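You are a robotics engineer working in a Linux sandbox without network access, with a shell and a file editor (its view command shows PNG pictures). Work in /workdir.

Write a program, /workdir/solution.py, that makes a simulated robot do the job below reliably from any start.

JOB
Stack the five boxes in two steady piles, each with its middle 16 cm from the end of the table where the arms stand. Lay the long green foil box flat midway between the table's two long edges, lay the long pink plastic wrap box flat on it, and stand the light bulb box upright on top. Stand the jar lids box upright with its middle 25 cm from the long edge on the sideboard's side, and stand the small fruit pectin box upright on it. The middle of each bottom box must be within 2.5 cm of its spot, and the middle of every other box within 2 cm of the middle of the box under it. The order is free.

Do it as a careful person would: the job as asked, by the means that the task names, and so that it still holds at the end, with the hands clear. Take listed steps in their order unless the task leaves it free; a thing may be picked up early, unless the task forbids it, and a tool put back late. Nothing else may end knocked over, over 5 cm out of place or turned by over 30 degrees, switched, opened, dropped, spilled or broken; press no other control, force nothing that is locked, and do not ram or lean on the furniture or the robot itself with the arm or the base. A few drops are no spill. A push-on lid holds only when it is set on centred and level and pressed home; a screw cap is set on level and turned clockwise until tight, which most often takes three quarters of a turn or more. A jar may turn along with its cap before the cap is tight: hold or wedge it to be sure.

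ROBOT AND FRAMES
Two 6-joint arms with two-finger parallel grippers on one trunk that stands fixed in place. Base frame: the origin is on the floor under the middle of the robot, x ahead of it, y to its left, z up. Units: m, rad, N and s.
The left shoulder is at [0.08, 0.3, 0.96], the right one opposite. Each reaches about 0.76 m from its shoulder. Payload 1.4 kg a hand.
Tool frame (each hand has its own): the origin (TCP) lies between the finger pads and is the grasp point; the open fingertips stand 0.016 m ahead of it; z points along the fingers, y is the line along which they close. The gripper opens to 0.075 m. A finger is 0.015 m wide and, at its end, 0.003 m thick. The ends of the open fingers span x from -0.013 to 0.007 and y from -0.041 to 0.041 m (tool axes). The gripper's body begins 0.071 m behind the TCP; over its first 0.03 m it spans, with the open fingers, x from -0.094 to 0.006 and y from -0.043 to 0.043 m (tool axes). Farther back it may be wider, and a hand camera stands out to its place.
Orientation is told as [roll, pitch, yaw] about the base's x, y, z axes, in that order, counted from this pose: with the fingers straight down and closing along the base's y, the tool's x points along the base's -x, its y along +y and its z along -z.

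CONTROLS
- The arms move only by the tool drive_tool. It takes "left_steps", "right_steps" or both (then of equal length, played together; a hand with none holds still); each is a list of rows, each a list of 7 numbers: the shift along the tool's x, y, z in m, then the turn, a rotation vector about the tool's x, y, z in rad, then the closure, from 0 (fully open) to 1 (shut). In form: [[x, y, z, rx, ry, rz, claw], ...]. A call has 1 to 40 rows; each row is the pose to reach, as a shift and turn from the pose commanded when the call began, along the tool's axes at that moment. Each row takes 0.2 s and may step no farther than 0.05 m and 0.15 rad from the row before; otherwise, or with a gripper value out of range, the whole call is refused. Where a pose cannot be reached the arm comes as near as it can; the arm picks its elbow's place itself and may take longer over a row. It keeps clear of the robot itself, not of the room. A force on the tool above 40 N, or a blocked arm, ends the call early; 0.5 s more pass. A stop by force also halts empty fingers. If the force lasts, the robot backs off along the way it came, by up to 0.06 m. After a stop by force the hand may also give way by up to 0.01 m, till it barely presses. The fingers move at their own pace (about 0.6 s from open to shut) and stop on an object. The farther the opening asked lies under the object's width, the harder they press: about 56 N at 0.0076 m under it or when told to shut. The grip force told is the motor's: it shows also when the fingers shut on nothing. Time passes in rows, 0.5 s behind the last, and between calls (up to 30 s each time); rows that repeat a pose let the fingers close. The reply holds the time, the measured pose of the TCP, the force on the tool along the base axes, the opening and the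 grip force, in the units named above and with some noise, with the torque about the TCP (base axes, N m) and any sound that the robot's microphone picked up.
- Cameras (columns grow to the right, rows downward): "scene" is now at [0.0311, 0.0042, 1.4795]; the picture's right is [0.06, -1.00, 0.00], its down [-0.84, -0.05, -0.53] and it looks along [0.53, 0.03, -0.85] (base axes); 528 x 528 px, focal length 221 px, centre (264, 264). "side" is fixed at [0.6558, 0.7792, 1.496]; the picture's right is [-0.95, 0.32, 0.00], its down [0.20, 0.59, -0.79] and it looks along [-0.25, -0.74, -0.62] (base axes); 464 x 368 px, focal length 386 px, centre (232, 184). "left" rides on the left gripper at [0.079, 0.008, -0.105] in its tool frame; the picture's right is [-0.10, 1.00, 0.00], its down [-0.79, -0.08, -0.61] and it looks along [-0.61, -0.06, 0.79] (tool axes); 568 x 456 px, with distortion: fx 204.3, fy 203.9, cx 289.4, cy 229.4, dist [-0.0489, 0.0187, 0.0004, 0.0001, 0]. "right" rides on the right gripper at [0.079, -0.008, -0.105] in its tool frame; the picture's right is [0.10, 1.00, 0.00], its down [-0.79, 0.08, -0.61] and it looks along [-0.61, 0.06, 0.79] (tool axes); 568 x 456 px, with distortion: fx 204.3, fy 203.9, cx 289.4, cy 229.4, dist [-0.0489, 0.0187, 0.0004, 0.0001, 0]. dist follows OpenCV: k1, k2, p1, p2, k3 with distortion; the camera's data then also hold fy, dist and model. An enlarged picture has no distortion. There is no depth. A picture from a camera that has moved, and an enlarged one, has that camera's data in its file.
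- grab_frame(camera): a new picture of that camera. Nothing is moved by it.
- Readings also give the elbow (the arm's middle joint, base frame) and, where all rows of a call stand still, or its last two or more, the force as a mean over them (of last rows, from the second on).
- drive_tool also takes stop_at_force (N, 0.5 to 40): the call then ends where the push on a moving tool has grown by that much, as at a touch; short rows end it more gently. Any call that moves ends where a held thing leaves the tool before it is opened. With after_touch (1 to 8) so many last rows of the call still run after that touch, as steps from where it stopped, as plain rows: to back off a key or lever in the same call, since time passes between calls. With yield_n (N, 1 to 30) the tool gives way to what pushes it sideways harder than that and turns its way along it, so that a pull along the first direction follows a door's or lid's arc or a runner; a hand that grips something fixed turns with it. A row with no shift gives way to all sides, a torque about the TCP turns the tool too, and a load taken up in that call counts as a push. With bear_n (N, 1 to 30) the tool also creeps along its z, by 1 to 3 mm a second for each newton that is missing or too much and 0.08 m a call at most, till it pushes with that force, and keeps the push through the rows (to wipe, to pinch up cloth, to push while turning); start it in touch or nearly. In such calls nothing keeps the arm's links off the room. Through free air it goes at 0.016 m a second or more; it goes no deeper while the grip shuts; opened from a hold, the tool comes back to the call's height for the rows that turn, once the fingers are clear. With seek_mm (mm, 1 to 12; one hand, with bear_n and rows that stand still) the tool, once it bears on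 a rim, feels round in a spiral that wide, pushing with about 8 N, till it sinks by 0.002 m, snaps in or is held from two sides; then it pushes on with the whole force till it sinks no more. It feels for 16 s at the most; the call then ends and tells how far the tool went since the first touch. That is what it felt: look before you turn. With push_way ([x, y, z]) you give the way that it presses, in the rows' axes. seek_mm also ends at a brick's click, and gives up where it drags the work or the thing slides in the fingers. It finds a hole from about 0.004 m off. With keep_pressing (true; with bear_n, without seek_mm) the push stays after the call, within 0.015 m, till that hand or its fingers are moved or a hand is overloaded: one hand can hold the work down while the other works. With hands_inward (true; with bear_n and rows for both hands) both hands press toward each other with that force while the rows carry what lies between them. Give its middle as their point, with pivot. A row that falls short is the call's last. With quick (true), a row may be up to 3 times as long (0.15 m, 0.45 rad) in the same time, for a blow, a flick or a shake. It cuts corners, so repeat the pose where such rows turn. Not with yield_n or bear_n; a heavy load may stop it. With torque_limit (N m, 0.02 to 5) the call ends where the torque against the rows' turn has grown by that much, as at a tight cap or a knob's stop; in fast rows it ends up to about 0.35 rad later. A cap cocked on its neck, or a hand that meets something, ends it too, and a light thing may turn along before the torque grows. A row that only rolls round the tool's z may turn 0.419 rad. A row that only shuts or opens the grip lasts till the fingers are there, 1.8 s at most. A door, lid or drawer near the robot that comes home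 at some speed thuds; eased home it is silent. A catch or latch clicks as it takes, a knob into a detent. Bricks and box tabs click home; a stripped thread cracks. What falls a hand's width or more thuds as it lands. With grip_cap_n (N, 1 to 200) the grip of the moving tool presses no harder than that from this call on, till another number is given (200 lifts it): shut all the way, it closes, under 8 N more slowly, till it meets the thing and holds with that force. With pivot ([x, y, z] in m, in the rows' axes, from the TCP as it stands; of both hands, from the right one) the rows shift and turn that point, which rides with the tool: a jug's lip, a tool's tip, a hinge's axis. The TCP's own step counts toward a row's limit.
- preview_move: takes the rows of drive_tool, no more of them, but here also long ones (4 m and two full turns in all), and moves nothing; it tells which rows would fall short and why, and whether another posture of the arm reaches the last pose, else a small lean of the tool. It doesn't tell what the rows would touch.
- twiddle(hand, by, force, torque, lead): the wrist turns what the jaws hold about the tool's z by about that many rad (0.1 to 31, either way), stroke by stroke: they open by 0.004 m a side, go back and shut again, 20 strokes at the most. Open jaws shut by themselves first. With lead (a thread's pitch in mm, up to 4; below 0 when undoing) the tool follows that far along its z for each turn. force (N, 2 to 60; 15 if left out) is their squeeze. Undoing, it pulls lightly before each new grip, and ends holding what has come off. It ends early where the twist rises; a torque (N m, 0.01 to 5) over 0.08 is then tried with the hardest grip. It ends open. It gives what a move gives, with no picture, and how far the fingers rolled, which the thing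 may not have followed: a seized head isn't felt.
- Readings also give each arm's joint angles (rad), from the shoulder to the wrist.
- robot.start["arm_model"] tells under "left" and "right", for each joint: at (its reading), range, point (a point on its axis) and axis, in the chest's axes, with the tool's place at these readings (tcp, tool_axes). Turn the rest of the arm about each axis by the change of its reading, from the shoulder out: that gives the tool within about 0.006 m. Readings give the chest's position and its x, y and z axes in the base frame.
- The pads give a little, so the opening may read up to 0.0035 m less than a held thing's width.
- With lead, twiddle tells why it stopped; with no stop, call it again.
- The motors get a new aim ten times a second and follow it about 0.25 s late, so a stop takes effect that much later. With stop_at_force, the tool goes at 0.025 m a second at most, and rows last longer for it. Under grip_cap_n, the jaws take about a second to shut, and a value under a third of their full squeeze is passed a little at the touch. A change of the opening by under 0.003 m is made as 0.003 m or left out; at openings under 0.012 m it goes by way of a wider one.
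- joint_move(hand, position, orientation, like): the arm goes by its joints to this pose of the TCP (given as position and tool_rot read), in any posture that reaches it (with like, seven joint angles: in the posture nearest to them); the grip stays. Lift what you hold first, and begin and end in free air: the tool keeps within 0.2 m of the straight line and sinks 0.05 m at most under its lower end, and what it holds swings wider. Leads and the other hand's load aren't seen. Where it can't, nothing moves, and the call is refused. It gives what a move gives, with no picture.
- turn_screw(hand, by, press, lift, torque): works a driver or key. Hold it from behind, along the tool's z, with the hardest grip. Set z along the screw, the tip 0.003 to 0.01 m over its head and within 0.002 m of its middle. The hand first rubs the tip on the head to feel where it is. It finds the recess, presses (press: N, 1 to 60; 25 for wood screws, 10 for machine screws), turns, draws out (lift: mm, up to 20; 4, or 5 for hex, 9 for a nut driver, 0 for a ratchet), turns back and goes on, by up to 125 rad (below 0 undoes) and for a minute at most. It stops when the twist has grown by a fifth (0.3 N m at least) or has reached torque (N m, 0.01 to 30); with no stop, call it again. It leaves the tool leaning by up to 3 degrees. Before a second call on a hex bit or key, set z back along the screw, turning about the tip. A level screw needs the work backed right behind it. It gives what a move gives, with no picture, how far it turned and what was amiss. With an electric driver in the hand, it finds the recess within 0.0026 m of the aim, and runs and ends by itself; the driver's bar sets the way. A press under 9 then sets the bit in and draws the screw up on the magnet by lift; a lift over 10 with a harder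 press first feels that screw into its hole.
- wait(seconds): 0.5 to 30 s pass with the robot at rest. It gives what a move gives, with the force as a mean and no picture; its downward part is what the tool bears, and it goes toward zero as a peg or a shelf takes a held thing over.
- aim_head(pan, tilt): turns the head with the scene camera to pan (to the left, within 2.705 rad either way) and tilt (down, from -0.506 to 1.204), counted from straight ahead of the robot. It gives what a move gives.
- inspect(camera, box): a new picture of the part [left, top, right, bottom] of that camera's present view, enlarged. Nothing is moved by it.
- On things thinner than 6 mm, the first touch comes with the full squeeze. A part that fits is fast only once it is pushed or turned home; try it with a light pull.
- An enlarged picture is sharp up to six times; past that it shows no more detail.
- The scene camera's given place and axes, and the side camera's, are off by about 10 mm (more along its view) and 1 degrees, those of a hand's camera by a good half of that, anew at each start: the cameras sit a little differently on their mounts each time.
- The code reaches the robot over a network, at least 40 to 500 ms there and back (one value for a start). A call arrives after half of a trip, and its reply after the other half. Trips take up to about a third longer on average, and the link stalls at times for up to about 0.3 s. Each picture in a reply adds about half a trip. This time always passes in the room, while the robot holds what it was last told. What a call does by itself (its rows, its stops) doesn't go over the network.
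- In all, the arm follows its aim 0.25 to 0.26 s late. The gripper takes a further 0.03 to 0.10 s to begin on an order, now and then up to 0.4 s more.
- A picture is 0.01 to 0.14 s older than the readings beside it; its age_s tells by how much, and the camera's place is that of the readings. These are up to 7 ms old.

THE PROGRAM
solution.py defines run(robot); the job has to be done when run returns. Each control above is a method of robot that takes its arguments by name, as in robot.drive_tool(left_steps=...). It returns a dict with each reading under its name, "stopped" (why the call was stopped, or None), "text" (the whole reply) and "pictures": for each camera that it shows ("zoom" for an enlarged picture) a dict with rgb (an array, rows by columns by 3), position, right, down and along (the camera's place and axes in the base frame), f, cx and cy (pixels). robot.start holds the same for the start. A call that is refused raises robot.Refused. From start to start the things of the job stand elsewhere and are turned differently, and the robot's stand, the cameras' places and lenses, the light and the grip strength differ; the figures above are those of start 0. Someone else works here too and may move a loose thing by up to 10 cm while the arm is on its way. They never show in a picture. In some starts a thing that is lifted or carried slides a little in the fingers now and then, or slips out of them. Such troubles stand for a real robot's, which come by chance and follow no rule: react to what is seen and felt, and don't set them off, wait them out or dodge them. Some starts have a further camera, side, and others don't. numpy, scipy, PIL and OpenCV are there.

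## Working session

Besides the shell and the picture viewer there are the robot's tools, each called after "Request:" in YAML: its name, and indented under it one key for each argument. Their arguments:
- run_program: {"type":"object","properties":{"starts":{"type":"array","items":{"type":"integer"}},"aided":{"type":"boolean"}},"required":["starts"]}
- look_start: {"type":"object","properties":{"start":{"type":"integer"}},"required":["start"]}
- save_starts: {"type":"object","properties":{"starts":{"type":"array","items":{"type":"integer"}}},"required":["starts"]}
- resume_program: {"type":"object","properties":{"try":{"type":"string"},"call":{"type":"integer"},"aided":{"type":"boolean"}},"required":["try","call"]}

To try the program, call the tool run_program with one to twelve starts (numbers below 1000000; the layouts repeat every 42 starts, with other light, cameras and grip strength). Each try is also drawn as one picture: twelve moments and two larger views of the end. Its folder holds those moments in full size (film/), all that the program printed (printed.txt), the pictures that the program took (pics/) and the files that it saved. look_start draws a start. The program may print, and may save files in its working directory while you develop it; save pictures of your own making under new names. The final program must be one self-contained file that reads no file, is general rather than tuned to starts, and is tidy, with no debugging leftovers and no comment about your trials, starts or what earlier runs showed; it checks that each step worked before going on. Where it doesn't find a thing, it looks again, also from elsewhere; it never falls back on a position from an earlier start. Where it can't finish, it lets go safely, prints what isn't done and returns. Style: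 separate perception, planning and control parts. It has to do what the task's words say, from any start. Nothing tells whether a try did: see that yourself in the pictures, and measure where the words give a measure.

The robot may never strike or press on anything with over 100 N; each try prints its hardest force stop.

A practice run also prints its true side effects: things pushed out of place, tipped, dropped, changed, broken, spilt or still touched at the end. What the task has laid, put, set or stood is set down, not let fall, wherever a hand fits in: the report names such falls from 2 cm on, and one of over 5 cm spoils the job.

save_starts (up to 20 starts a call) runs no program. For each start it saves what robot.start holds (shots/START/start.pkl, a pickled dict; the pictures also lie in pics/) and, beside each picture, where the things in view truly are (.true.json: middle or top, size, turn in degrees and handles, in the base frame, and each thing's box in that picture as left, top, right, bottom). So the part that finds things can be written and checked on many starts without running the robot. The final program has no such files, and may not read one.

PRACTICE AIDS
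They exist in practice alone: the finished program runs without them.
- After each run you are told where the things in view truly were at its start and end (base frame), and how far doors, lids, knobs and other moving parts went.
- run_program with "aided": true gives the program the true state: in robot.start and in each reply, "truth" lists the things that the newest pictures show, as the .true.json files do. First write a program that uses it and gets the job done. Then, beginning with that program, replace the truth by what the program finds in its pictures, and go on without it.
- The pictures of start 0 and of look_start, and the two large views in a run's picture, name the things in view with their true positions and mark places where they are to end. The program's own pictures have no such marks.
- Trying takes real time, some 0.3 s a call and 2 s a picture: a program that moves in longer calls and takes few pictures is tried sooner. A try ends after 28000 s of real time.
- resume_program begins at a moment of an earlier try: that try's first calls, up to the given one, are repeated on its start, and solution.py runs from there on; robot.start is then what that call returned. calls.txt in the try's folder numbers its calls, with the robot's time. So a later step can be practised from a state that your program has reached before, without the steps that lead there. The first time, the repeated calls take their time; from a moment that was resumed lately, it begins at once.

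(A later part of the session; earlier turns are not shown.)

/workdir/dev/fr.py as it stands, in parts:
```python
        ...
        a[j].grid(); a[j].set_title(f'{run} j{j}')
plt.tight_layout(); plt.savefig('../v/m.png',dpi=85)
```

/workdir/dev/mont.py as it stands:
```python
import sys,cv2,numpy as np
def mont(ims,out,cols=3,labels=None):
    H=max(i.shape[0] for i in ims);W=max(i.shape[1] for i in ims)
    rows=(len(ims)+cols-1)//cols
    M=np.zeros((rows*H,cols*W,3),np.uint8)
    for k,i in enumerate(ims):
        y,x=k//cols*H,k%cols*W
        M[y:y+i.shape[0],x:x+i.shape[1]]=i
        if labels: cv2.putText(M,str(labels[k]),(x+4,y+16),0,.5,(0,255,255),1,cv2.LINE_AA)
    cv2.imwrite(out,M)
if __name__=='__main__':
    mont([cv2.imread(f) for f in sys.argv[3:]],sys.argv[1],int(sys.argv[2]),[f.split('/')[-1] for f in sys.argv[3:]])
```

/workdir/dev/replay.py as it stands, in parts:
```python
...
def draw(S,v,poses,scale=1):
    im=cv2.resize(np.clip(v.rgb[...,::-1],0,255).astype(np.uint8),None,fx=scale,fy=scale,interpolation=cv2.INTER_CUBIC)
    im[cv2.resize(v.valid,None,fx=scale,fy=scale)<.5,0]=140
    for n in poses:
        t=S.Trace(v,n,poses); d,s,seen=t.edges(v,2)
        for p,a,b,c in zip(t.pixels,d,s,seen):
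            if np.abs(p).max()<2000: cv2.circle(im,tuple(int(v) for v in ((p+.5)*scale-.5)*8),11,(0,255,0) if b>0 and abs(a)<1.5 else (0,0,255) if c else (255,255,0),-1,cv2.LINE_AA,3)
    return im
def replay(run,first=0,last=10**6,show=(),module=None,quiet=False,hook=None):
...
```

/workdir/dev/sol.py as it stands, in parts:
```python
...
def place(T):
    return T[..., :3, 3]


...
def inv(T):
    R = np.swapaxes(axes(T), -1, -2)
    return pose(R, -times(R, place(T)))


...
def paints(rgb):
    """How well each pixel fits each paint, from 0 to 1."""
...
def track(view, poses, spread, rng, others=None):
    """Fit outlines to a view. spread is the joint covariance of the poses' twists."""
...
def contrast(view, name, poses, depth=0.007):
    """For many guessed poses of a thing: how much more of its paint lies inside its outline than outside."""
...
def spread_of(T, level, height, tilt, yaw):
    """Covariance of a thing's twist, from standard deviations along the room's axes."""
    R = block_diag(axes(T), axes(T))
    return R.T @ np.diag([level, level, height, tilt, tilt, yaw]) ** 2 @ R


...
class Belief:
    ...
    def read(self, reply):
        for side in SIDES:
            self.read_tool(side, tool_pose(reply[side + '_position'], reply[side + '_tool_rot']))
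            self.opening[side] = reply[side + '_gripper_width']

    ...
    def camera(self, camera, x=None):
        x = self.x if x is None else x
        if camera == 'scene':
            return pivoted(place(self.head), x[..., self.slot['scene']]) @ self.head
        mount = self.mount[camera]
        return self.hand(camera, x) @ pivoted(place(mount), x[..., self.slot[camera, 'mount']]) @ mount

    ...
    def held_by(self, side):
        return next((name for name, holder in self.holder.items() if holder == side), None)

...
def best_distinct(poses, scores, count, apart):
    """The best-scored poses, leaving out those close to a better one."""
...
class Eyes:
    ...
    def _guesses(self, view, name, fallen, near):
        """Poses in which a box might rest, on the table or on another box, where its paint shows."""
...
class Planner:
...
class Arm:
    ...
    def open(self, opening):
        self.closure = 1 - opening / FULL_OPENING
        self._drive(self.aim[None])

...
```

```bash
cd /workdir/dev; cat > show.py <<'E'
"""show.py RUN a b: prints calls"""
import sys,data,numpy as np
np.set_printoptions(precision=0,suppress=True,linewidth=220)
L=data.log(sys.argv[1])
for i in range(int(sys.argv[2]),min(len(L),int(sys.argv[3])+1)):
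    n,k,r=L[i]
    if isinstance(r,str): print(i,n,r[:150]); continue
    side=next((s for s in('left','right') if s+'_steps' in k or k.get('hand')==s or k.get('camera')==s),None)
    o=f"{i} {n[:5]} t{r.get('t',0):.1f}"
    if side and side+'_position' in r:
        o+=f" {side[0]} rows{len(k.get(side+'_steps',[]))} p{np.array(r[side+'_position'])*1000} w{r[side+'_gripper_width']*1000:.1f} g{r[side+'_gripper_force']} F{np.array(r[side+'_ft_force'])}"
    o+=' '+str({a:b for a,b in k.items() if a in('grip_cap_n','stop_at_force')} or '')
    if r.get('stopped'): o+=' STOP '+r['stopped'][:70]
    if r.get('heard'): o+=' HEARD '+str(r['heard'])
    if len(sys.argv)>4 and r['pictures']:
        for t in r.get('truth',[]):
            if data.short.get(t['name'])==sys.argv[4]: o+=f" T{np.array(t['centre'])*1000} tilt{t.get('tilt')}"
    print(o)
E
python3 show.py 012_start3 233 246 bulbs;  python3 show.py 012_start3 255 265 bulbs
```

```text
233 drive t443.2 l rows14 p[451. 333. 837.] w74.8 g0.1 F[-0. -1.  2.] {'stop_at_force': 18}
234 grab_ t0.0  T[452. 333. 817.] tilt0
235 drive t446.0 l rows3 p[449. 334. 835.] w60.9 g11.2 F[ 0. -0.  0.] {'grip_cap_n': 7}
236 drive t447.4 l rows3 p[449. 334. 835.] w60.9 g11.6 F[ 0. -1.  2.] {'grip_cap_n': 12}
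237 drive t449.7 l rows8 p[449. 335. 858.] w60.9 g11.6 F[ 0. -0. -2.] 
238 grab_ t0.0  T[449. 334. 836.] tilt1
239 inspe t0.0  T[449. 334. 836.] tilt1
240 drive t456.7 l rows21 p[469. 270. 946.] w39.1 g0.0 F[-2.  0. -1.]  STOP stopped in row 11 (left hand): the held thing left the tool; the comma
241 grab_ t0.0  T[462. 301. 817.] tilt0
242 inspe t0.0  T[462. 301. 817.] tilt0
243 drive t464.1 l rows17 p[512. 260. 885.] w0.0 g0.0 F[ 3. -1. 10.] 
244 drive t469.3 l rows22 p[ 195.  515. 1032.] w0.0 g0.0 F[1. 2. 0.] 
245 joint t470.3 l rows0 p[ 199.  518. 1036.] w0.0 g0.0 F[-2. -1. -3.] 
246 inspe t0.0  T[446. 348. 817.] tilt0
255 drive t488.5 l rows14 p[445. 350. 837.] w75.0 g0.1 F[-0. -1.  2.] {'stop_at_force': 18}
256 grab_ t0.0  T[446. 348. 817.] tilt0
257 drive t491.3 l rows3 p[444. 350. 834.] w61.3 g5.7 F[-0.  0.  2.] {'grip_cap_n': 7}
258 drive t492.7 l rows3 p[444. 350. 834.] w60.8 g13.9 F[0. 0. 1.] {'grip_cap_n': 12}
259 drive t495.1 l rows8 p[444. 350. 857.] w60.8 g13.4 F[-0. -0. -3.] 
260 grab_ t0.0  T[444. 349. 840.] tilt1
261 inspe t0.0  T[444. 349. 840.] tilt1
262 drive t502.7 l rows22 p[479. 226. 971.] w45.6 g0.0 F[-1.  0. -0.]  STOP stopped in row 18 (left hand): the held thing left the tool; the comma
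263 grab_ t0.0  T[474. 254. 817.] tilt0
264 inspe t0.0  T[474. 254. 817.] tilt0
265 drive t510.8 l rows21 p[483. 220. 844.] w0.0 g44.3 F[-1. -0.  1.] 
```

```bash
cd /workdir/dev; cat slides.py; python3 slides.py 012 2>&1 | head -120
```

```text
import sys,glob,os,data
from sol import *
np.set_printoptions(precision=0,suppress=True,linewidth=200)
for run in sorted(glob.glob('../runs/'+sys.argv[1]+'*')):
    L=data.log(os.path.basename(run)); tool={}; held=None; tr={}; out=[]; t=0
    for i,(n,kw,r) in enumerate(L):
        if isinstance(r,str): continue
        if 't' in r: tool={h:tool_pose(r[h+'_position'],r[h+'_tool_rot']) for h in SIDES}; t=r['t']; last=r
        if r['pictures']: tr.update({data.short[x['name']]:x for x in r.get('truth',[]) if x['name'] in data.short and 'centre' in x})
        if n=='drive_tool':
            h='left' if 'left_steps' in kw else 'right'
            if 'grip_cap_n' in kw:
                name=min(tr,key=lambda k:norm(np.array(tr[k]['centre'])-place(tool[h]))); held=(h,name); ref=apply(inv(tool[h]),np.array([tr[name]['centre']]))[0]; t0=t
            elif held and held[0]==h and kw[h+'_steps'][-1][6]<1: held=None
        elif held and r['pictures'] and any(data.short.get(x['name'])==held[1] for x in r['truth']):
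            h,name=held; p=apply(inv(tool[h]),np.array([tr[name]['centre']]))[0]
            if norm(p-ref)>.005: out.append(f"{name}@{i} t+{t-t0:.0f} {axes(tool[h])@(p-ref)*1000} tilt{tr[name]['tilt']} h{(tr[name]['foot_top_z'][0]-.76)*1000:.0f} F{last[h+'_gripper_force']}")
            ref=p
    if out: print(run[8:],' | '.join(out))
012_start11 lids@185 t+19 [ 0. -6.  0.] tilt0 h26 F20.5
012_start17 foil@95 t+3 [ 3.  1. -4.] tilt0 h18 F34.0 | foil@130 t+6 [  2.   2. -32.] tilt1 h0 F31.8 | foil@165 t+5 [ -3.   4. -22.] tilt1 h1 F32.5 | foil@198 t+5 [ -3.   1. -22.] tilt1 h6 F33.3 | foil@242 t+18 [ -4. -15.   6.] tilt1 h29 F34.7 | lids@272 t+2 [ -3.  -1. -10.] tilt0 h11 F18.6 | lids@275 t+12 [ 2. -2. -5.] tilt1 h15 F19.6
012_start21 bulbs@224 t+4 [ 5.  1. -8.] tilt8 h12 F13.6
012_start24 bulbs@244 t+2 [-5.  1.  0.] tilt1 h17 F11.0
012_start26 foil@87 t+8 [ 4. -7. -2.] tilt0 h23 F31.0 | foil@88 t+8 [-2. -2. -5.] tilt1 h17 F31.0 | foil@91 t+13 [1. 3. 7.] tilt0 h13 F31.2 | lids@160 t+11 [-2. -5. -2.] tilt1 h19 F19.0 | bulbs@232 t+2 [ 7.  0. -5.] tilt9 h15 F10.1
012_start3 foil@99 t+10 [ 4. -7. -3.] tilt1 h26 F30.6 | lids@167 t+11 [ 0. -4. -3.] tilt0 h13 F20.6 | bulbs@241 t+9 [  -7.   32. -107.] tilt0 h0 F0.0 | bulbs@246 t+23 [ 276. -163.  -90.] tilt0 h0 F0.0 | bulbs@263 t+10 [  -5.   29. -137.] tilt0 h0 F0.0 | bulbs@269 t+27 [ 314. -223. -100.] tilt90 h0 F44.1
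012_start30 lids@211 t+13 [ 1. -7. -2.] tilt2 h21 F21.5 | pectin@246 t+2 [-2.  5. -0.] tilt0 h23 F15.7 | bulbs@288 t+11 [ 3. -5.  1.] tilt1 h22 F9.1
012_start41 lids@181 t+11 [ 4. -6. -3.] tilt1 h25 F23.4 | bulbs@283 t+2 [ -2.   1. -21.] tilt1 h2 F10.9
012_start9 wrap@54 t+8 [  3.  -6. -25.] tilt1 h0 F32.3 | foil@90 t+6 [ -0.  -2. -28.] tilt0 h0 F32.7 | foil@127 t+7 [-1. -5.  0.] tilt1 h17 F28.5 | wrap@167 t+14 [ 1. -2. -6.] tilt1 h50 F31.4 | lids@205 t+20 [ 484.  345. -225.] tilt1 h2 F0.1 | bulbs@320 t+2 [ 5.  3. -2.] tilt3 h22 F11.3 | bulbs@323 t+11 [  6. -17.  -2.] tilt3 h20 F12.4 | bulbs@356 t+10 [-0.  9.  1.] tilt0 h147 F10.2
```

```bash
cd /workdir; export OMP_NUM_THREADS=1 OPENBLAS_NUM_THREADS=1; (python3 dev/replay.py 012_start9 > v/r9.txt 2>&1 &) ; python3 dev/replay.py 012_start17 > v/r17.txt 2>&1; sed -n 16,125p v/r17.txt
```

```text
37 s t1151/84 w154/100 p218/100 b315/98 f169/79 l229/100
== 37 wrap left tilt 20 off 0 open 75 cost 0.2 from [589.  96. 784.] to [506. 221. 785.]
41 l w495/100 b272/71 f491/99
44 l w504/2[48. 73. -1.]t0/0 b111/77 f476/94
44 s w248/4[48. 73. -0.]t0/0 f627/100
44 find scene ['wrap'] (False,) ['near'] -> {'wrap': array([539.,  21., 785.])}
Planning anew: the wrap box has been moved.
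48 s t1134/84 p218/100 b315/95 f176/88 l229/100 w262/100
49 s f846/98 w815/100
== 49 foil left tilt 30 off -20 open 75 cost 1.3 from [523. -77. 786.] to [557. 101. 785.]
53 l p672/89 f479/100 l367/100 w293/83
56 l p504/57 f478/100 l236/95 w297/83
56 s p466/98 f147/100 l408/100 w117/97
58 feel miss [-1. -0. -1.] 0.2deg F [-5.  5.  1.]
59 l p223/87 f404/100 l159/100 w278/90
64 l p195/68 l219/86 w366/94 f*317/100[-0. -1.  1.]t1/0
64 s p460/100 l451/100 w140/100 f*178/100[-1. -0.  1.]t1/0
Planning anew: the left hand has no way to where it should go.
66 l p255/35[-0. -0. -1.]t0/0 l218/100 w360/84 f*317/100[-1.  0.  0.]t1/0
66 s p460/98 l436/100 w140/100 f*172/100[-1.  0.  0.]t1/0
69 feel miss [ 3. -2.  3.] 0.9deg F [ 4. -6. -0.] gap 1.0
74 l p213/77 l190/100 w308/87 f403/100
79 s t1138/81 p218/100 b316/98 l230/100 w262/100 f169/100
80 s p635/98 w800/100 f828/100
== 80 foil left tilt 30 off 0 open 75 cost 1.8 from [527. -80. 785.] to [557. 101. 785.]
84 l p512/84 l348/100 w300/83 f469/96
87 l p395/73 l233/93 w294/85 f484/100
87 s p469/98 l410/100 w138/100 f182/100
90 feel miss [ 1. -3.  1.] 0.8deg F [-7.  7.  0.]
91 l p97/25[ 0. -1. -1.]t0/0 l162/88 w292/83 f403/100
96 l p132/89 l199/100 w351/84 f*301/100[ 6. -0. -1.]t1/0
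96 s p457/100 l400/100 w148/100 f*190/100[ 0.  0. -1.]t1/0
Planning anew: the left hand has no way to where it should go.
98 l p132/100 l199/100 w351/91 f*298/100[ 0.  0. -2.]t1/0
98 s p460/98 l396/100 w154/100 f*192/96[-0.  0. -2.]t1/0
100 feel miss [ 3. -2.  9.] 1.1deg F [-5.  4. -1.] gap 7.7
104 l p118/87 l166/100 w226/81 f379/100
109 s t1138/86 p218/100 b316/98 l229/100 w262/100 f169/96
110 s p579/100 w792/100 f824/100
== 110 foil left tilt 30 off 0 open 75 cost 1.6 from [521. -75. 784.] to [557. 100. 785.]
114 l p584/88 l373/100 w294/84 f477/100
117 l p401/56 l233/100 w283/83 f478/100
117 s p463/98 l383/100 w150/100 f189/100
121 feel miss [ 1. -2.  4.] 0.9deg F [-12.  10.   0.]
122 l p85/100 l160/94 w273/85 f369/100
123 feel miss [ 2. -2.  6.] 0.7deg F [ 1. -1.  1.]
124 l p85/100 l161/88 w249/79 f365/100
131 l p120/100 l207/95 w286/82 f*376/100[-4. -1. -2.]t1/1
131 s p457/98 l433/100 w153/100 f*205/100[-0. -0. -2.]t1/1
Planning anew: the foil box has slid too far in the fingers.
133 l p120/100 l207/100 w288/82 f*378/100[ 0. -0. -2.]t1/1
133 s p465/98 l380/100 w156/100 f*214/100[ 0. -0. -2.]t1/1
135 feel miss [ 2. -3.  4.] 0.5deg F [ 0. -1.  0.] gap 2.6
140 l p120/100 l200/95 w270/78 f464/100
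145 s t1146/84 p218/100 b316/98 l229/100 w262/100 f169/76
146 s p584/100 w799/100 f829/100
== 146 foil left tilt 30 off 0 open 75 cost 1.5 from [523. -75. 784.] to [557. 100. 785.]
150 l p540/89 l365/100 w297/83 f472/100
153 l p366/79 l243/93 w271/83 f468/100
153 s p465/98 l380/100 w156/100 f195/100
157 feel miss [ 2. -2.  6.] 1.2deg F [-7.  6. -1.]
158 l p83/100 l194/83 w276/89 f419/100
159 feel miss [ 0. -1.  5.] 0.7deg F [-8.  8.  0.]
160 l p83/100 l181/89 w243/84 f406/82
166 l p110/100 l213/100 w292/83 f*362/100[ 2. -2. -2.]t2/1
166 s p459/98 l402/100 w154/100 f*212/100[ 0. -1. -2.]t2/1
Planning anew: the foil box has slid too far in the fingers.
168 l p110/100 l213/100 w282/82 f*365/100[ 0. -1. -2.]t2/1
168 s p462/98 l377/100 w155/100 f*214/93[ 0. -1. -2.]t2/1
170 feel miss [ 3. -2.  4.] 0.9deg F [ 8. -8. -0.] gap 2.3
175 l p110/100 l212/100 w240/80 f466/100
180 s t1138/83 p218/100 b316/98 l229/100 w262/100 f169/98
181 s p544/100 w799/100 f828/96
== 181 foil left tilt 25 off -20 open 70 cost 0.9 from [524. -73. 784.] to [507. 159. 785.]
185 l p667/91 l373/100 w296/83 f495/100
189 l p454/78 l245/100 w296/86 f504/100
189 s p465/98 l376/100 w156/100 f190/96
190 feel miss [-0.  0.  5.] 0.5deg F [-7.  5.  1.]
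191 l p200/85 l217/100 w243/84 f418/100
192 feel miss [-0. -1.  6.] 0.8deg F [-5.  5.  0.]
193 l p178/82 l220/100 w257/81 f415/100
199 l p220/88 l246/100 w314/67 f*305/43[ 2. -2. 19.]t1/1
199 s p457/98 l420/100 w153/100 f*197/36[ 1. -2. 19.]t1/1
201 l p219/77 l245/100 w322/67 f*334/43[ 1. -2. 20.]t1/1
201 s p457/100 l420/100 w153/100 f*192/36[ 1. -2. 20.]t1/1
Planning anew: the foil box is not where it was.
203 l p219/76 l245/100 w303/67 f*365/67[ 1. -2.  3.]t3/1
203 s p457/98 l411/100 w153/100 f*194/58[ 2. -2.  3.]t3/1
207 feel miss [-2.  2.  6.] 0.8deg F [ 8. -9.  3.] gap 4.9
212 l p218/100 l228/100 w236/82 f480/100
217 s t1135/84 p217/100 b315/96 l229/100 w262/100 f169/100
218 s p514/100 w792/100 f823/98
== 218 foil left tilt 25 off -20 open 70 cost 0.7 from [515. -66. 783.] to [507. 159. 785.]
222 l p657/95 l356/100 w304/81 f491/100
225 l p486/76 l249/100 w287/83 f505/100
225 s p462/100 l350/100 w170/100 f189/100
229 feel miss [ 0. -2.  6.] 0.8deg F [-6.  6.  0.]
230 l p215/93 l215/100 w245/84 f400/100
231 feel miss [ 2. -1.  7.] 0.6deg F [-6.  5. -0.]
232 l p205/100 l215/100 w255/86 f407/100
237 l p225/78 l243/100 w369/90 f*316/100[ 0. -1. -3.]t1/1
237 s p457/98 l393/100 w168/100 f*192/100[-1. -1. -3.]t1/1
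240 l p309/88 l302/100 w247/100 f*318/91[-1. -1. -2.]t2/2
240 s p424/98 l416/100 w239/100 f*81/100[-0. -1. -2.]t2/2
243 l b552/100 w437/99 f*317/100[-0.  2. -2.]t1/1
243 s w560/100 f*189/100[-2.  1. -2.]t1/1
245 l b365/100 w420/95 f*318/100[-1.  0. -2.]t0/0
246 feel miss [-1.  0.  4.] 0.4deg F [-2.  1.  3.] gap -0.2
250 l b353/100 w392/94 f*317/100[-2. -0. -3.]t0/0
250 s w571/100 f*183/100[-2.  0. -3.]t0/0
```

```bash
cd /workdir/dev; python3 show.py 012_start17 59 64 foil; python3 show.py 012_start17 91 96 foil; python3 show.py 012_start17 124 131 foil;  python3 show.py 012_start17 160 166 foil; python3 show.py 012_start17 193 199 foil; python3 show.py 012_start17 232 237 foil; grep -n "==\|Plan\|STOP" ../v/r9.txt
```

```text
59 grab_ t0.0  T[524. -78. 787.] tilt1
60 drive t132.2 l rows3 p[ 499. -101.  819.] w49.6 g9.8 F[-0. -1.  1.] {'grip_cap_n': 7}
61 drive t133.5 l rows3 p[ 499. -101.  819.] w48.9 g33.7 F[ 0. -1.  1.] {'grip_cap_n': 35}
62 drive t136.3 l rows11 p[ 501. -101.  839.] w48.9 g34.0 F[-1.  1. -3.] 
63 grab_ t0.0  T[525. -79. 803.] tilt0
64 inspe t0.0  T[525. -79. 803.] tilt0
91 grab_ t0.0  T[527. -80. 787.] tilt1
92 drive t192.2 l rows3 p[ 524. -105.  816.] w49.8 g7.2 F[ 7. -8.  2.] {'grip_cap_n': 7}
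93 drive t193.4 l rows3 p[ 524. -105.  816.] w48.9 g33.6 F[ 6. -7.  2.] {'grip_cap_n': 35}
94 drive t196.1 l rows9 p[514. -98. 835.] w48.9 g34.0 F[ 12. -12.  -3.] 
95 grab_ t0.0  T[520. -72. 803.] tilt0
96 inspe t0.0  T[520. -72. 803.] tilt0
124 grab_ t0.0  T[521. -75. 786.] tilt1
125 drive t253.8 l rows3 p[519. -98. 812.] w49.6 g7.4 F[ 4. -4.  1.] {'grip_cap_n': 7}
126 drive t255.0 l rows3 p[519. -97. 812.] w49.0 g30.6 F[-2.  2.  0.] {'grip_cap_n': 35}
127 drive t257.9 l rows11 p[ 523. -100.  847.] w50.8 g0.3 F[-3.  3. -1.] 
128 drive t259.7 l rows6 p[ 523. -100.  845.] w48.6 g31.9 F[ 5. -7.  3.] 
129 drive t261.4 l rows5 p[ 521. -100.  844.] w48.6 g31.8 F[-5.  5.  0.] 
130 grab_ t0.0  T[526. -76. 786.] tilt1
131 inspe t0.0  T[526. -76. 786.] tilt1
160 grab_ t0.0  T[524. -75. 786.] tilt1
161 drive t315.9 l rows3 p[522. -97. 820.] w49.6 g7.2 F[ 4. -4.  1.] {'grip_cap_n': 7}
162 drive t317.1 l rows3 p[522. -97. 820.] w49.0 g30.0 F[ 6. -6.  2.] {'grip_cap_n': 35}
163 drive t320.5 l rows11 p[ 526. -100.  856.] w48.8 g32.4 F[ 7. -6. -0.] 
164 drive t322.4 l rows6 p[523. -98. 843.] w48.8 g32.5 F[ 6. -5.  0.] 
165 grab_ t0.0  T[523. -72. 787.] tilt1
166 inspe t0.0  T[523. -72. 787.] tilt1
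193 grab_ t0.0  T[524. -72. 786.] tilt1
194 drive t374.9 l rows3 p[503. -98. 811.] w49.6 g11.0 F[ 6. -5.  1.] {'grip_cap_n': 7}
195 drive t376.2 l rows3 p[503. -98. 811.] w48.9 g34.4 F[ 4. -3.  1.] {'grip_cap_n': 35}
196 drive t379.6 l rows11 p[ 506. -100.  846.] w49.0 g33.2 F[ 5. -4. -1.] 
197 drive t381.2 l rows5 p[504. -98. 840.] w49.0 g33.3 F[ 3. -3. -1.] 
198 grab_ t0.0  T[523. -72. 792.] tilt1
199 inspe t0.0  T[523. -72. 792.] tilt1
232 grab_ t0.0  T[515. -66. 785.] tilt0
233 drive t440.9 l rows3 p[494. -88. 811.] w49.6 g9.4 F[-1.  0.  1.] {'grip_cap_n': 7}
234 drive t442.2 l rows3 p[494. -88. 811.] w48.9 g34.2 F[-6.  6.  1.] {'grip_cap_n': 35}
235 drive t445.0 l rows11 p[498. -91. 839.] w48.9 g34.6 F[ 6. -7. -4.] 
236 grab_ t0.0  T[519. -68. 810.] tilt1
237 inspe t0.0  T[519. -68. 810.] tilt1
19:== 38 wrap left tilt 25 off -20 open 75 cost 0.7 from [626. 151. 785.] to [503. 271. 785.]
36:== 73 foil left tilt 15 off 0 open 75 cost 0.2 from [520.  37. 785.] to [552. 150. 785.]
46:Planning anew: the foil box has slid too far in the fingers.
53:== 108 foil left tilt 15 off 0 open 75 cost 0.2 from [520.  35. 784.] to [552. 149. 785.]
70:== 146 wrap left tilt 15 off 0 open 70 cost 0.2 from [503. 271. 784.] to [552. 149. 834.]
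89:== 182 lids right tilt 36 off -0 open 65 cost 2.7 from [ 596. -255.  804.] to [550. -81. 805.]
97:201 STOP stopped in row 18 (right hand): the held thing left the tool; the commanded pose is now the measured one None
98:Planning anew: the lids box slipped out of the fingers.
103:== 207 lids right tilt 45 off -12 open 65 cost 1.6 from [ 673. -176.  805.] to [550. -81. 805.]
111:Planning anew: the right hand has no way to where it should go.
119:== 236 lids right tilt 45 off -12 open 65 cost 2.3 from [ 677. -171.  805.] to [550. -80. 805.]
137:== 270 pectin right tilt 35 off 0 open 58 cost 0.8 from [ 462. -190.  809.] to [554. -78. 897.]
157:== 307 bulbs left tilt 50 off -0 open 75 cost 8.2 from [610. 536. 816.] to [485. 411. 818.]
175:== 341 bulbs left tilt 25 off 0 open 75 cost 0.8 from [493. 415. 814.] to [550. 149. 915.]
```

```bash
cd /workdir; export OMP_NUM_THREADS=1 OPENBLAS_NUM_THREADS=1; python3 dev/replay.py 012_start22 0 40 -i 10,12,13,29,38,39 | head -8; cat dev/mont.py dev/data.py
```

```text
8 s t697/66
9 s t1167/73
10 s t1173/73
10 find scene ['foil', 'wrap', 'lids', 'pectin', 'bulbs'] (False,) [] -> {'wrap': array([618., 158., 785.]), 'lids': array([ 446., -278.,  805.]), 'bulbs': array([590., 495., 818.]), 'foil': array([536.,  13., 785.])}
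10 find scene ['pectin'] (True,) [] -> {'pectin': array([568.,  11., 850.])}
11 s f779/100 w645/72 p361/43[ 72. 193.  40.]t90/0
12 s l944/86
13 s f708/100 w606/80 p419/41[ 71. 194.  40.]t90/0
import sys,cv2,numpy as np
def mont(ims,out,cols=3,labels=None):
    H=max(i.shape[0] for i in ims);W=max(i.shape[1] for i in ims)
    rows=(len(ims)+cols-1)//cols
    M=np.zeros((rows*H,cols*W,3),np.uint8)
    for k,i in enumerate(ims):
        y,x=k//cols*H,k%cols*W
        M[y:y+i.shape[0],x:x+i.shape[1]]=i
        if labels: cv2.putText(M,str(labels[k]),(x+4,y+16),0,.5,(0,255,255),1,cv2.LINE_AA)
    cv2.imwrite(out,M)
if __name__=='__main__':
    mont([cv2.imread(f) for f in sys.argv[3:]],sys.argv[1],int(sys.argv[2]),[f.split('/')[-1] for f in sys.argv[3:]])
import pickle,json,glob,numpy as np
short={'box of aluminum foil':'foil','box of fruit pectin':'pectin','box of jar lids':'lids','box of light bulbs':'bulbs','box of plastic wrap':'wrap','dining table':'table'}
def start(s): return pickle.load(open(f'/workdir/shots/{s}/start.pkl','rb'))
def truth(s):
    T={}
    for f in glob.glob(f'/workdir/shots/{s}/pics/*.true.json'):
        for t in json.load(open(f))['things']:
            if t['name'] in short: T[short[t['name']]]=t
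    return T
import cv2,os
def log(run):
    out=[]
    with open(f'/workdir/runs/{run}/log.pkl','rb') as f:
        while True:
            try: out.append(pickle.load(f))
            except EOFError: break
    files=sorted(glob.glob(f'/workdir/runs/{run}/pics/*.png'))
    files=[f for f in files if not os.path.basename(f).startswith('000')]
    k=0
    for name,kw,r in out:
        if not isinstance(r,dict): continue
        for c,p in r['pictures'].items():
            if name=='start': p['file']=f'/workdir/runs/{run}/pics/000_{c}.png'
            else:
                p['file']=files[k]; assert c in files[k],(c,files[k]); k+=1
            p['camera']=kw.get('camera',c)
    return out
def load(p):
    p=dict(p); p['rgb']=cv2.imread(p['file'])[...,::-1].copy(); return p
```

View /workdir/v/m.png

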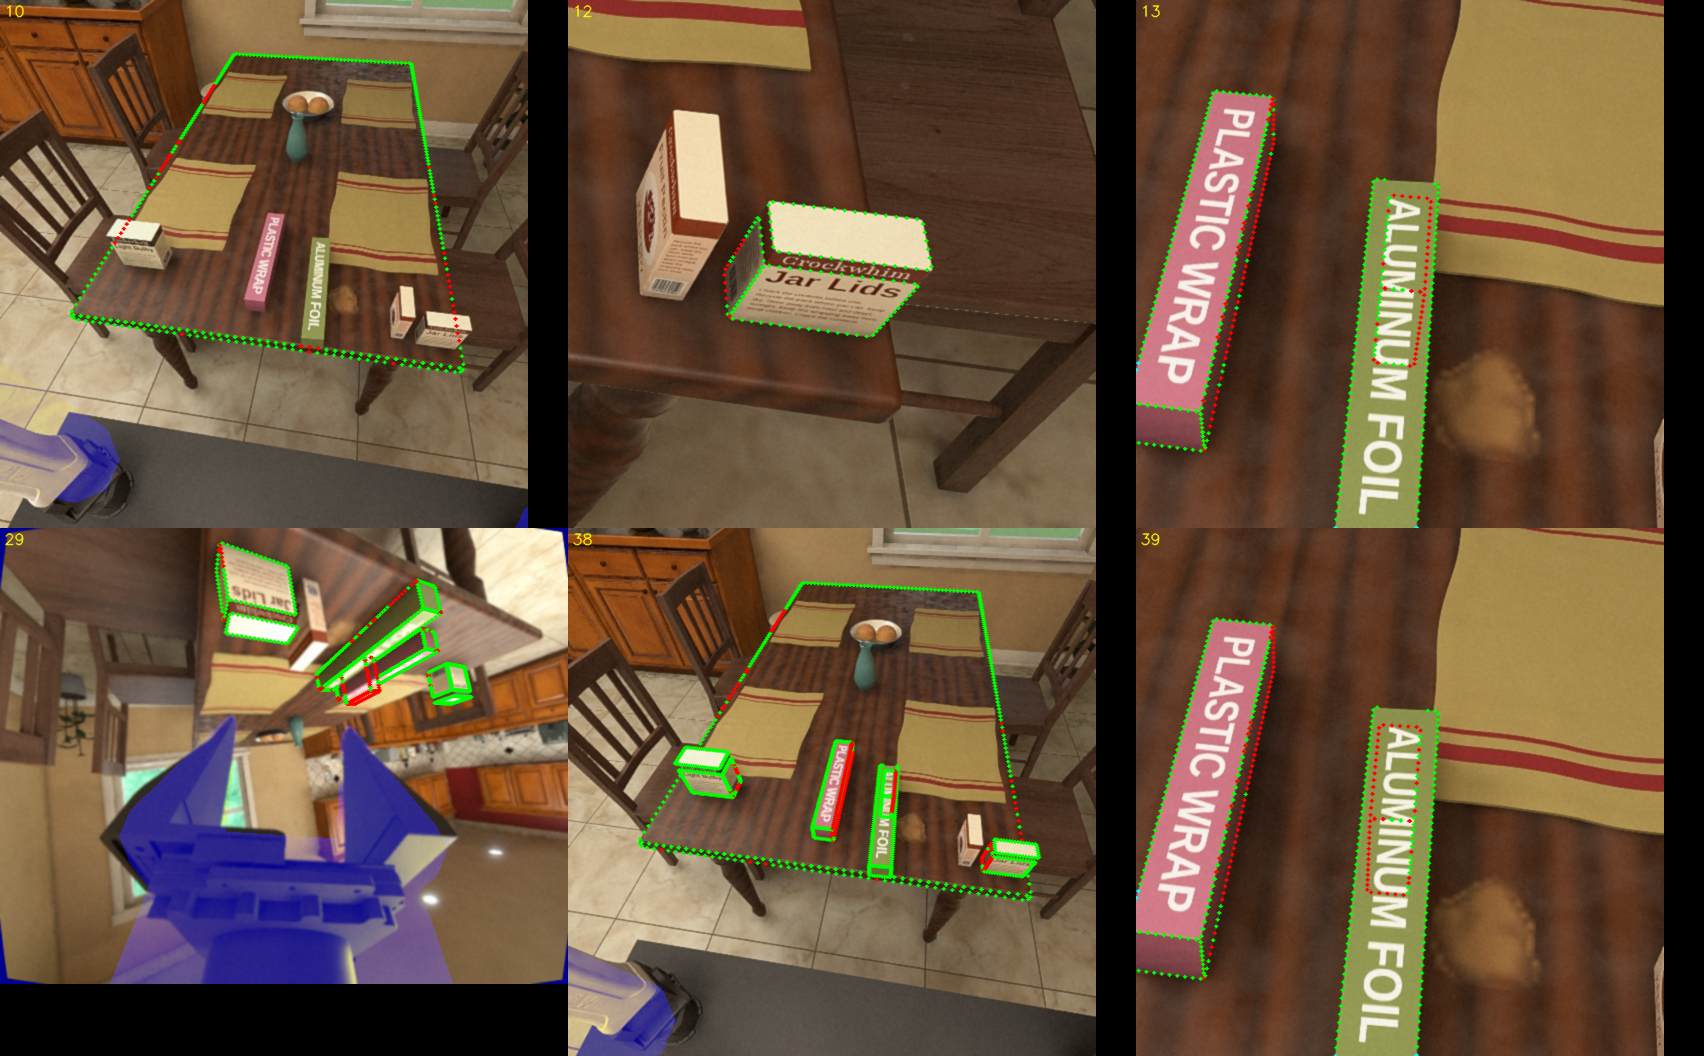

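```bash
cd /workdir/dev; export OMP_NUM_THREADS=1 OPENBLAS_NUM_THREADS=1; cat > dbg1.py <<'E'
import sys,replay,numpy as np,cv2
from mont import mont
ims=[]
def hook(S,R,e,view,sg):
    if R.i==10:
        b=e.belief; cam=b.camera('scene')
        g=e._guesses(view,'pectin',False,None); sc=S.contrast(view,'pectin',S.inv(cam)@g)
        for T in S.best_distinct(g,sc,12,0.02):
            s=S.track(view,{'pectin':S.inv(cam)@T},S.spread_of(T,.007,.003,.02,.08),e.rng,{})['pectin']
            print(S.place(T)*1000,np.degrees(np.arctan2(T[1,0],T[0,0])).round(),S.contrast(view,'pectin',(S.inv(cam)@T)[None]).round(2)*100,'->',S.place(cam@s.fitted)*1000,round(s.seen),round(s.share,2))
            if len(ims)<4: ims.append(replay.draw(S,view,{'pectin':s.fitted},5)[1300:1900,1800:2500])
        for k in (S.CREAM,S.WOOD): ims.append(cv2.resize(np.dstack([view.paints[...,k]*255]*3).astype(np.uint8),None,fx=5,fy=5)[1300:1900,1800:2500])
        print(view.rgb[320,397],view.rgb[325,403],view.rgb[298,408],view.rgb[330,445])
replay.replay('012_start22',0,10,quiet=True,hook=hook)
mont(ims,'../v/m.png',3)
E
python3 dbg1.py
```

```text
[584.  14. 810.] 0.0 [43.] -> [585.  12. 810.] 131 0.57
[560.  14. 810.] 0.0 [40.] -> [563.  12. 810.] 132 0.57
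[536.  14. 810.] 0.0 [37.] -> [542.  11. 811.] 134 0.57
[496.  14. 810.] 0.0 [36.] -> [498.  10. 810.] 138 0.56
[608.  14. 810.] 0.0 [36.] -> [606.  12. 810.] 129 0.51
[472.  14. 810.] 0.0 [34.] -> [477.  10. 810.] 140 0.63
[ 479. -194.  810.] 0.0 [31.] -> [ 478. -190.  810.] 207 0.91
[632.  14. 810.] 0.0 [31.] -> [635.  12. 810.] 127 0.43
[ 439. -281.  810.] 96.0 [27.] -> [ 439. -280.  810.] 238 0.59
[ 479. -194.  810.] 168.0 [24.] -> [ 478. -191.  810.] 207 0.87
[ 462. -314.  810.] 168.0 [22.] -> [ 463. -312.  810.] 199 0.26
[448.  14. 810.] 0.0 [22.] -> [455.  13. 811.] 142 0.54
[178. 138. 106.] [188. 144. 106.] [242. 219. 179.] [133.  91.  67.]
```

View /workdir/v/m.png

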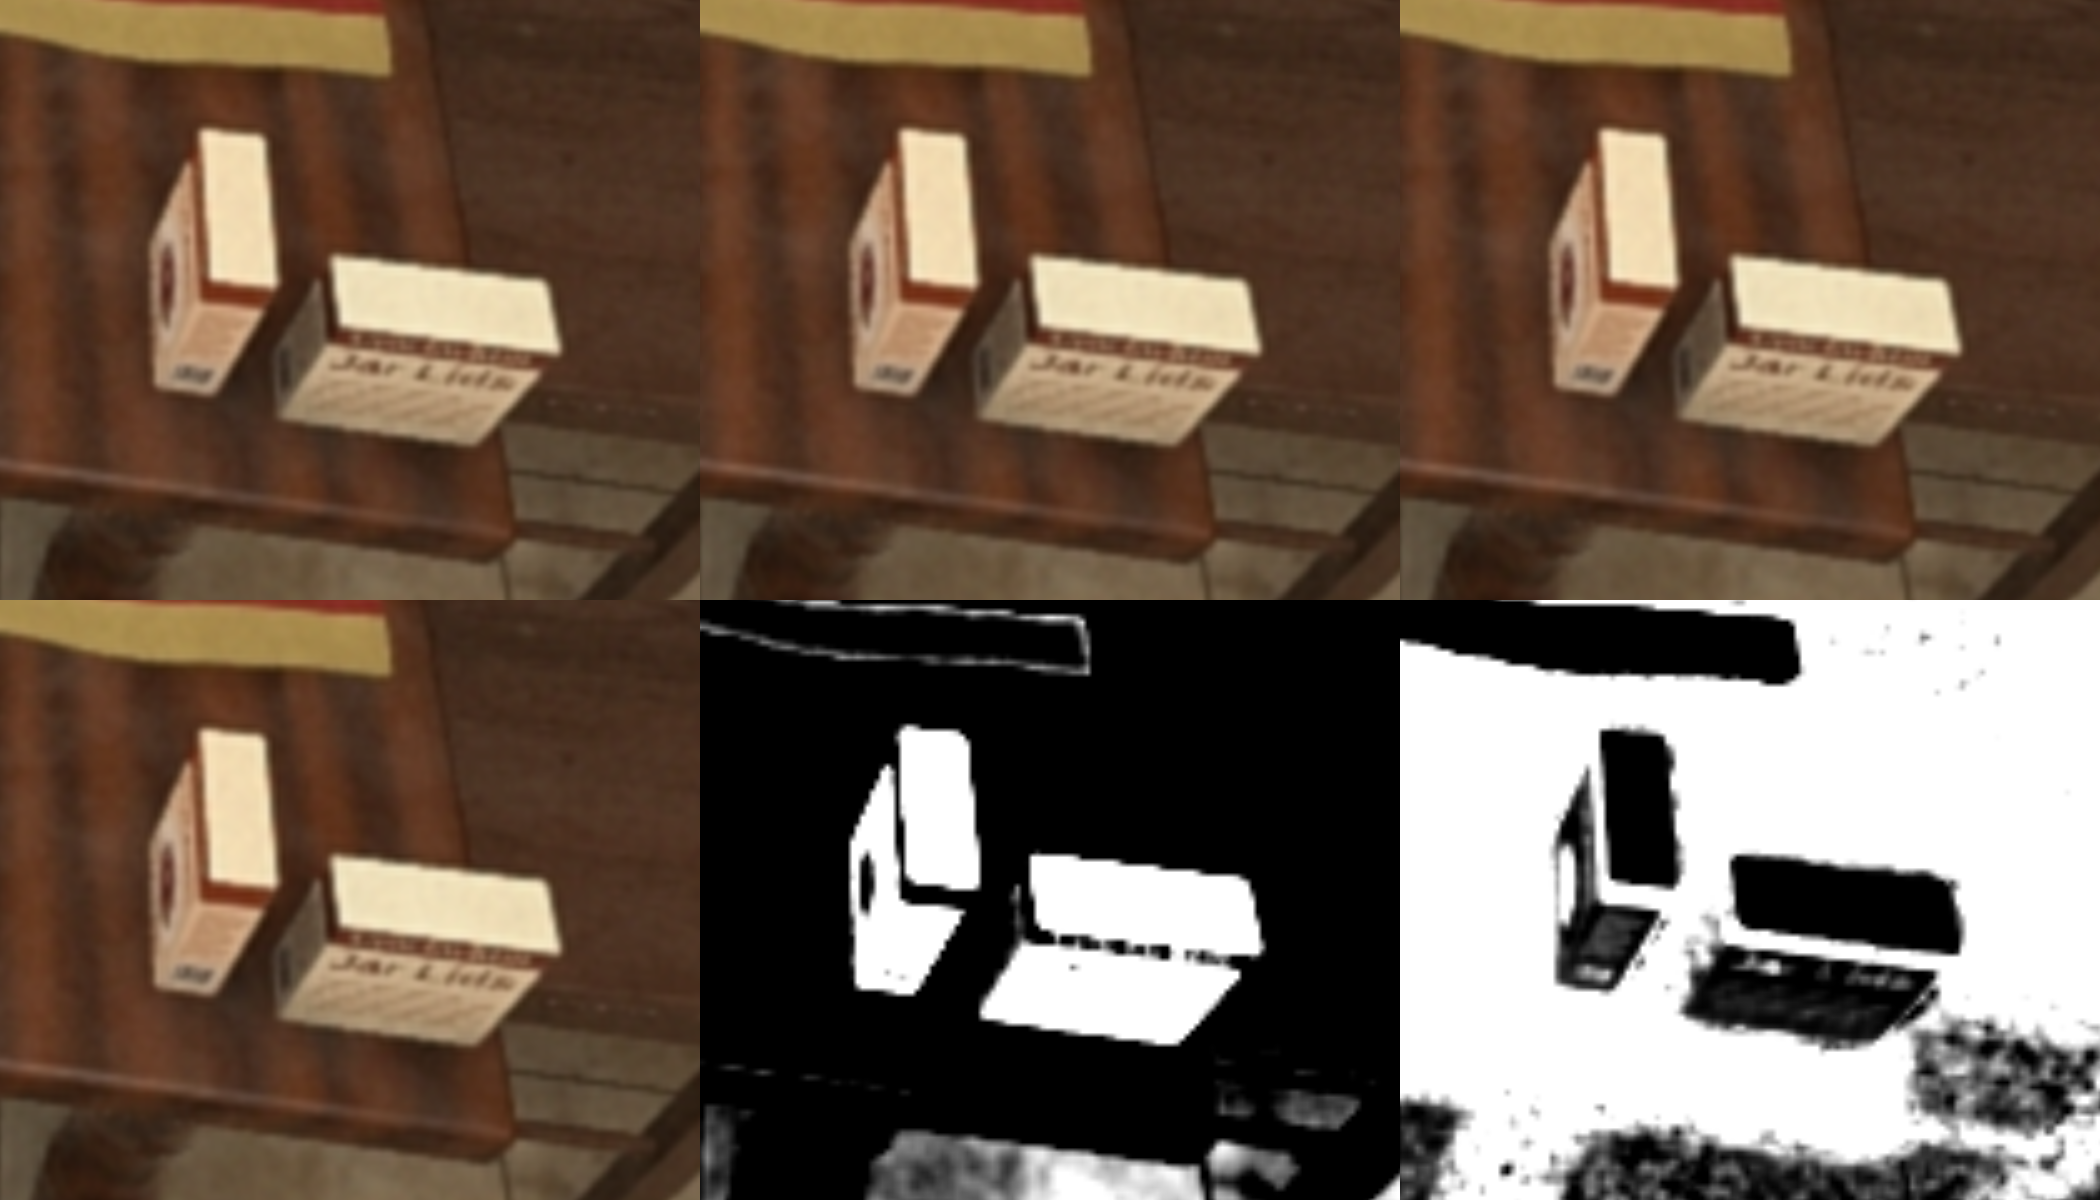

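```bash
cd /workdir/dev; export OMP_NUM_THREADS=1 OPENBLAS_NUM_THREADS=1; cat > dbg2.py <<'E'
"""collects route requests with a held box from logged runs"""
import sys,replay,numpy as np,pickle,copy,importlib
out=[]
for run in sys.argv[2:]:
    S=importlib.import_module(open(f'/workdir/runs/{run}/sol_used.txt').read().strip())
    old=S.Planner.route
    def route(p,side,goal,margin):
        snap=copy.deepcopy(p.belief.__dict__); r=old(p,side,goal,margin)
        if p.belief.held_by(side):
            snap['arms']={k:v.__dict__ for k,v in snap['arms'].items()}
            out.append((run,snap,side,goal,margin,r is None)); print(run,p.belief.held_by(side),side,r is None,flush=True)
        return r
    S.Planner.route=route
    replay.replay(run,quiet=True); S.Planner.route=old
pickle.dump(out,open(sys.argv[1],'wb'))
E
(python3 dbg2.py /tmp/ra.pkl 012_start17 012_start11 012_start3 > /tmp/ra.txt &); python3 dbg2.py /tmp/rb.pkl 012_start24 012_start9 012_start30 > /tmp/rb.txt; sleep 20; grep -c False /tmp/r[ab].txt; grep True /tmp/r[ab].txt
```

```text
/tmp/ra.txt:22
/tmp/rb.txt:32
/tmp/ra.txt:012_start17 foil left True
/tmp/ra.txt:012_start17 foil left True
/tmp/ra.txt:012_start11 lids right True
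/tmp/ra.txt:012_start11 lids right True
/tmp/rb.txt:012_start9 lids right True
```

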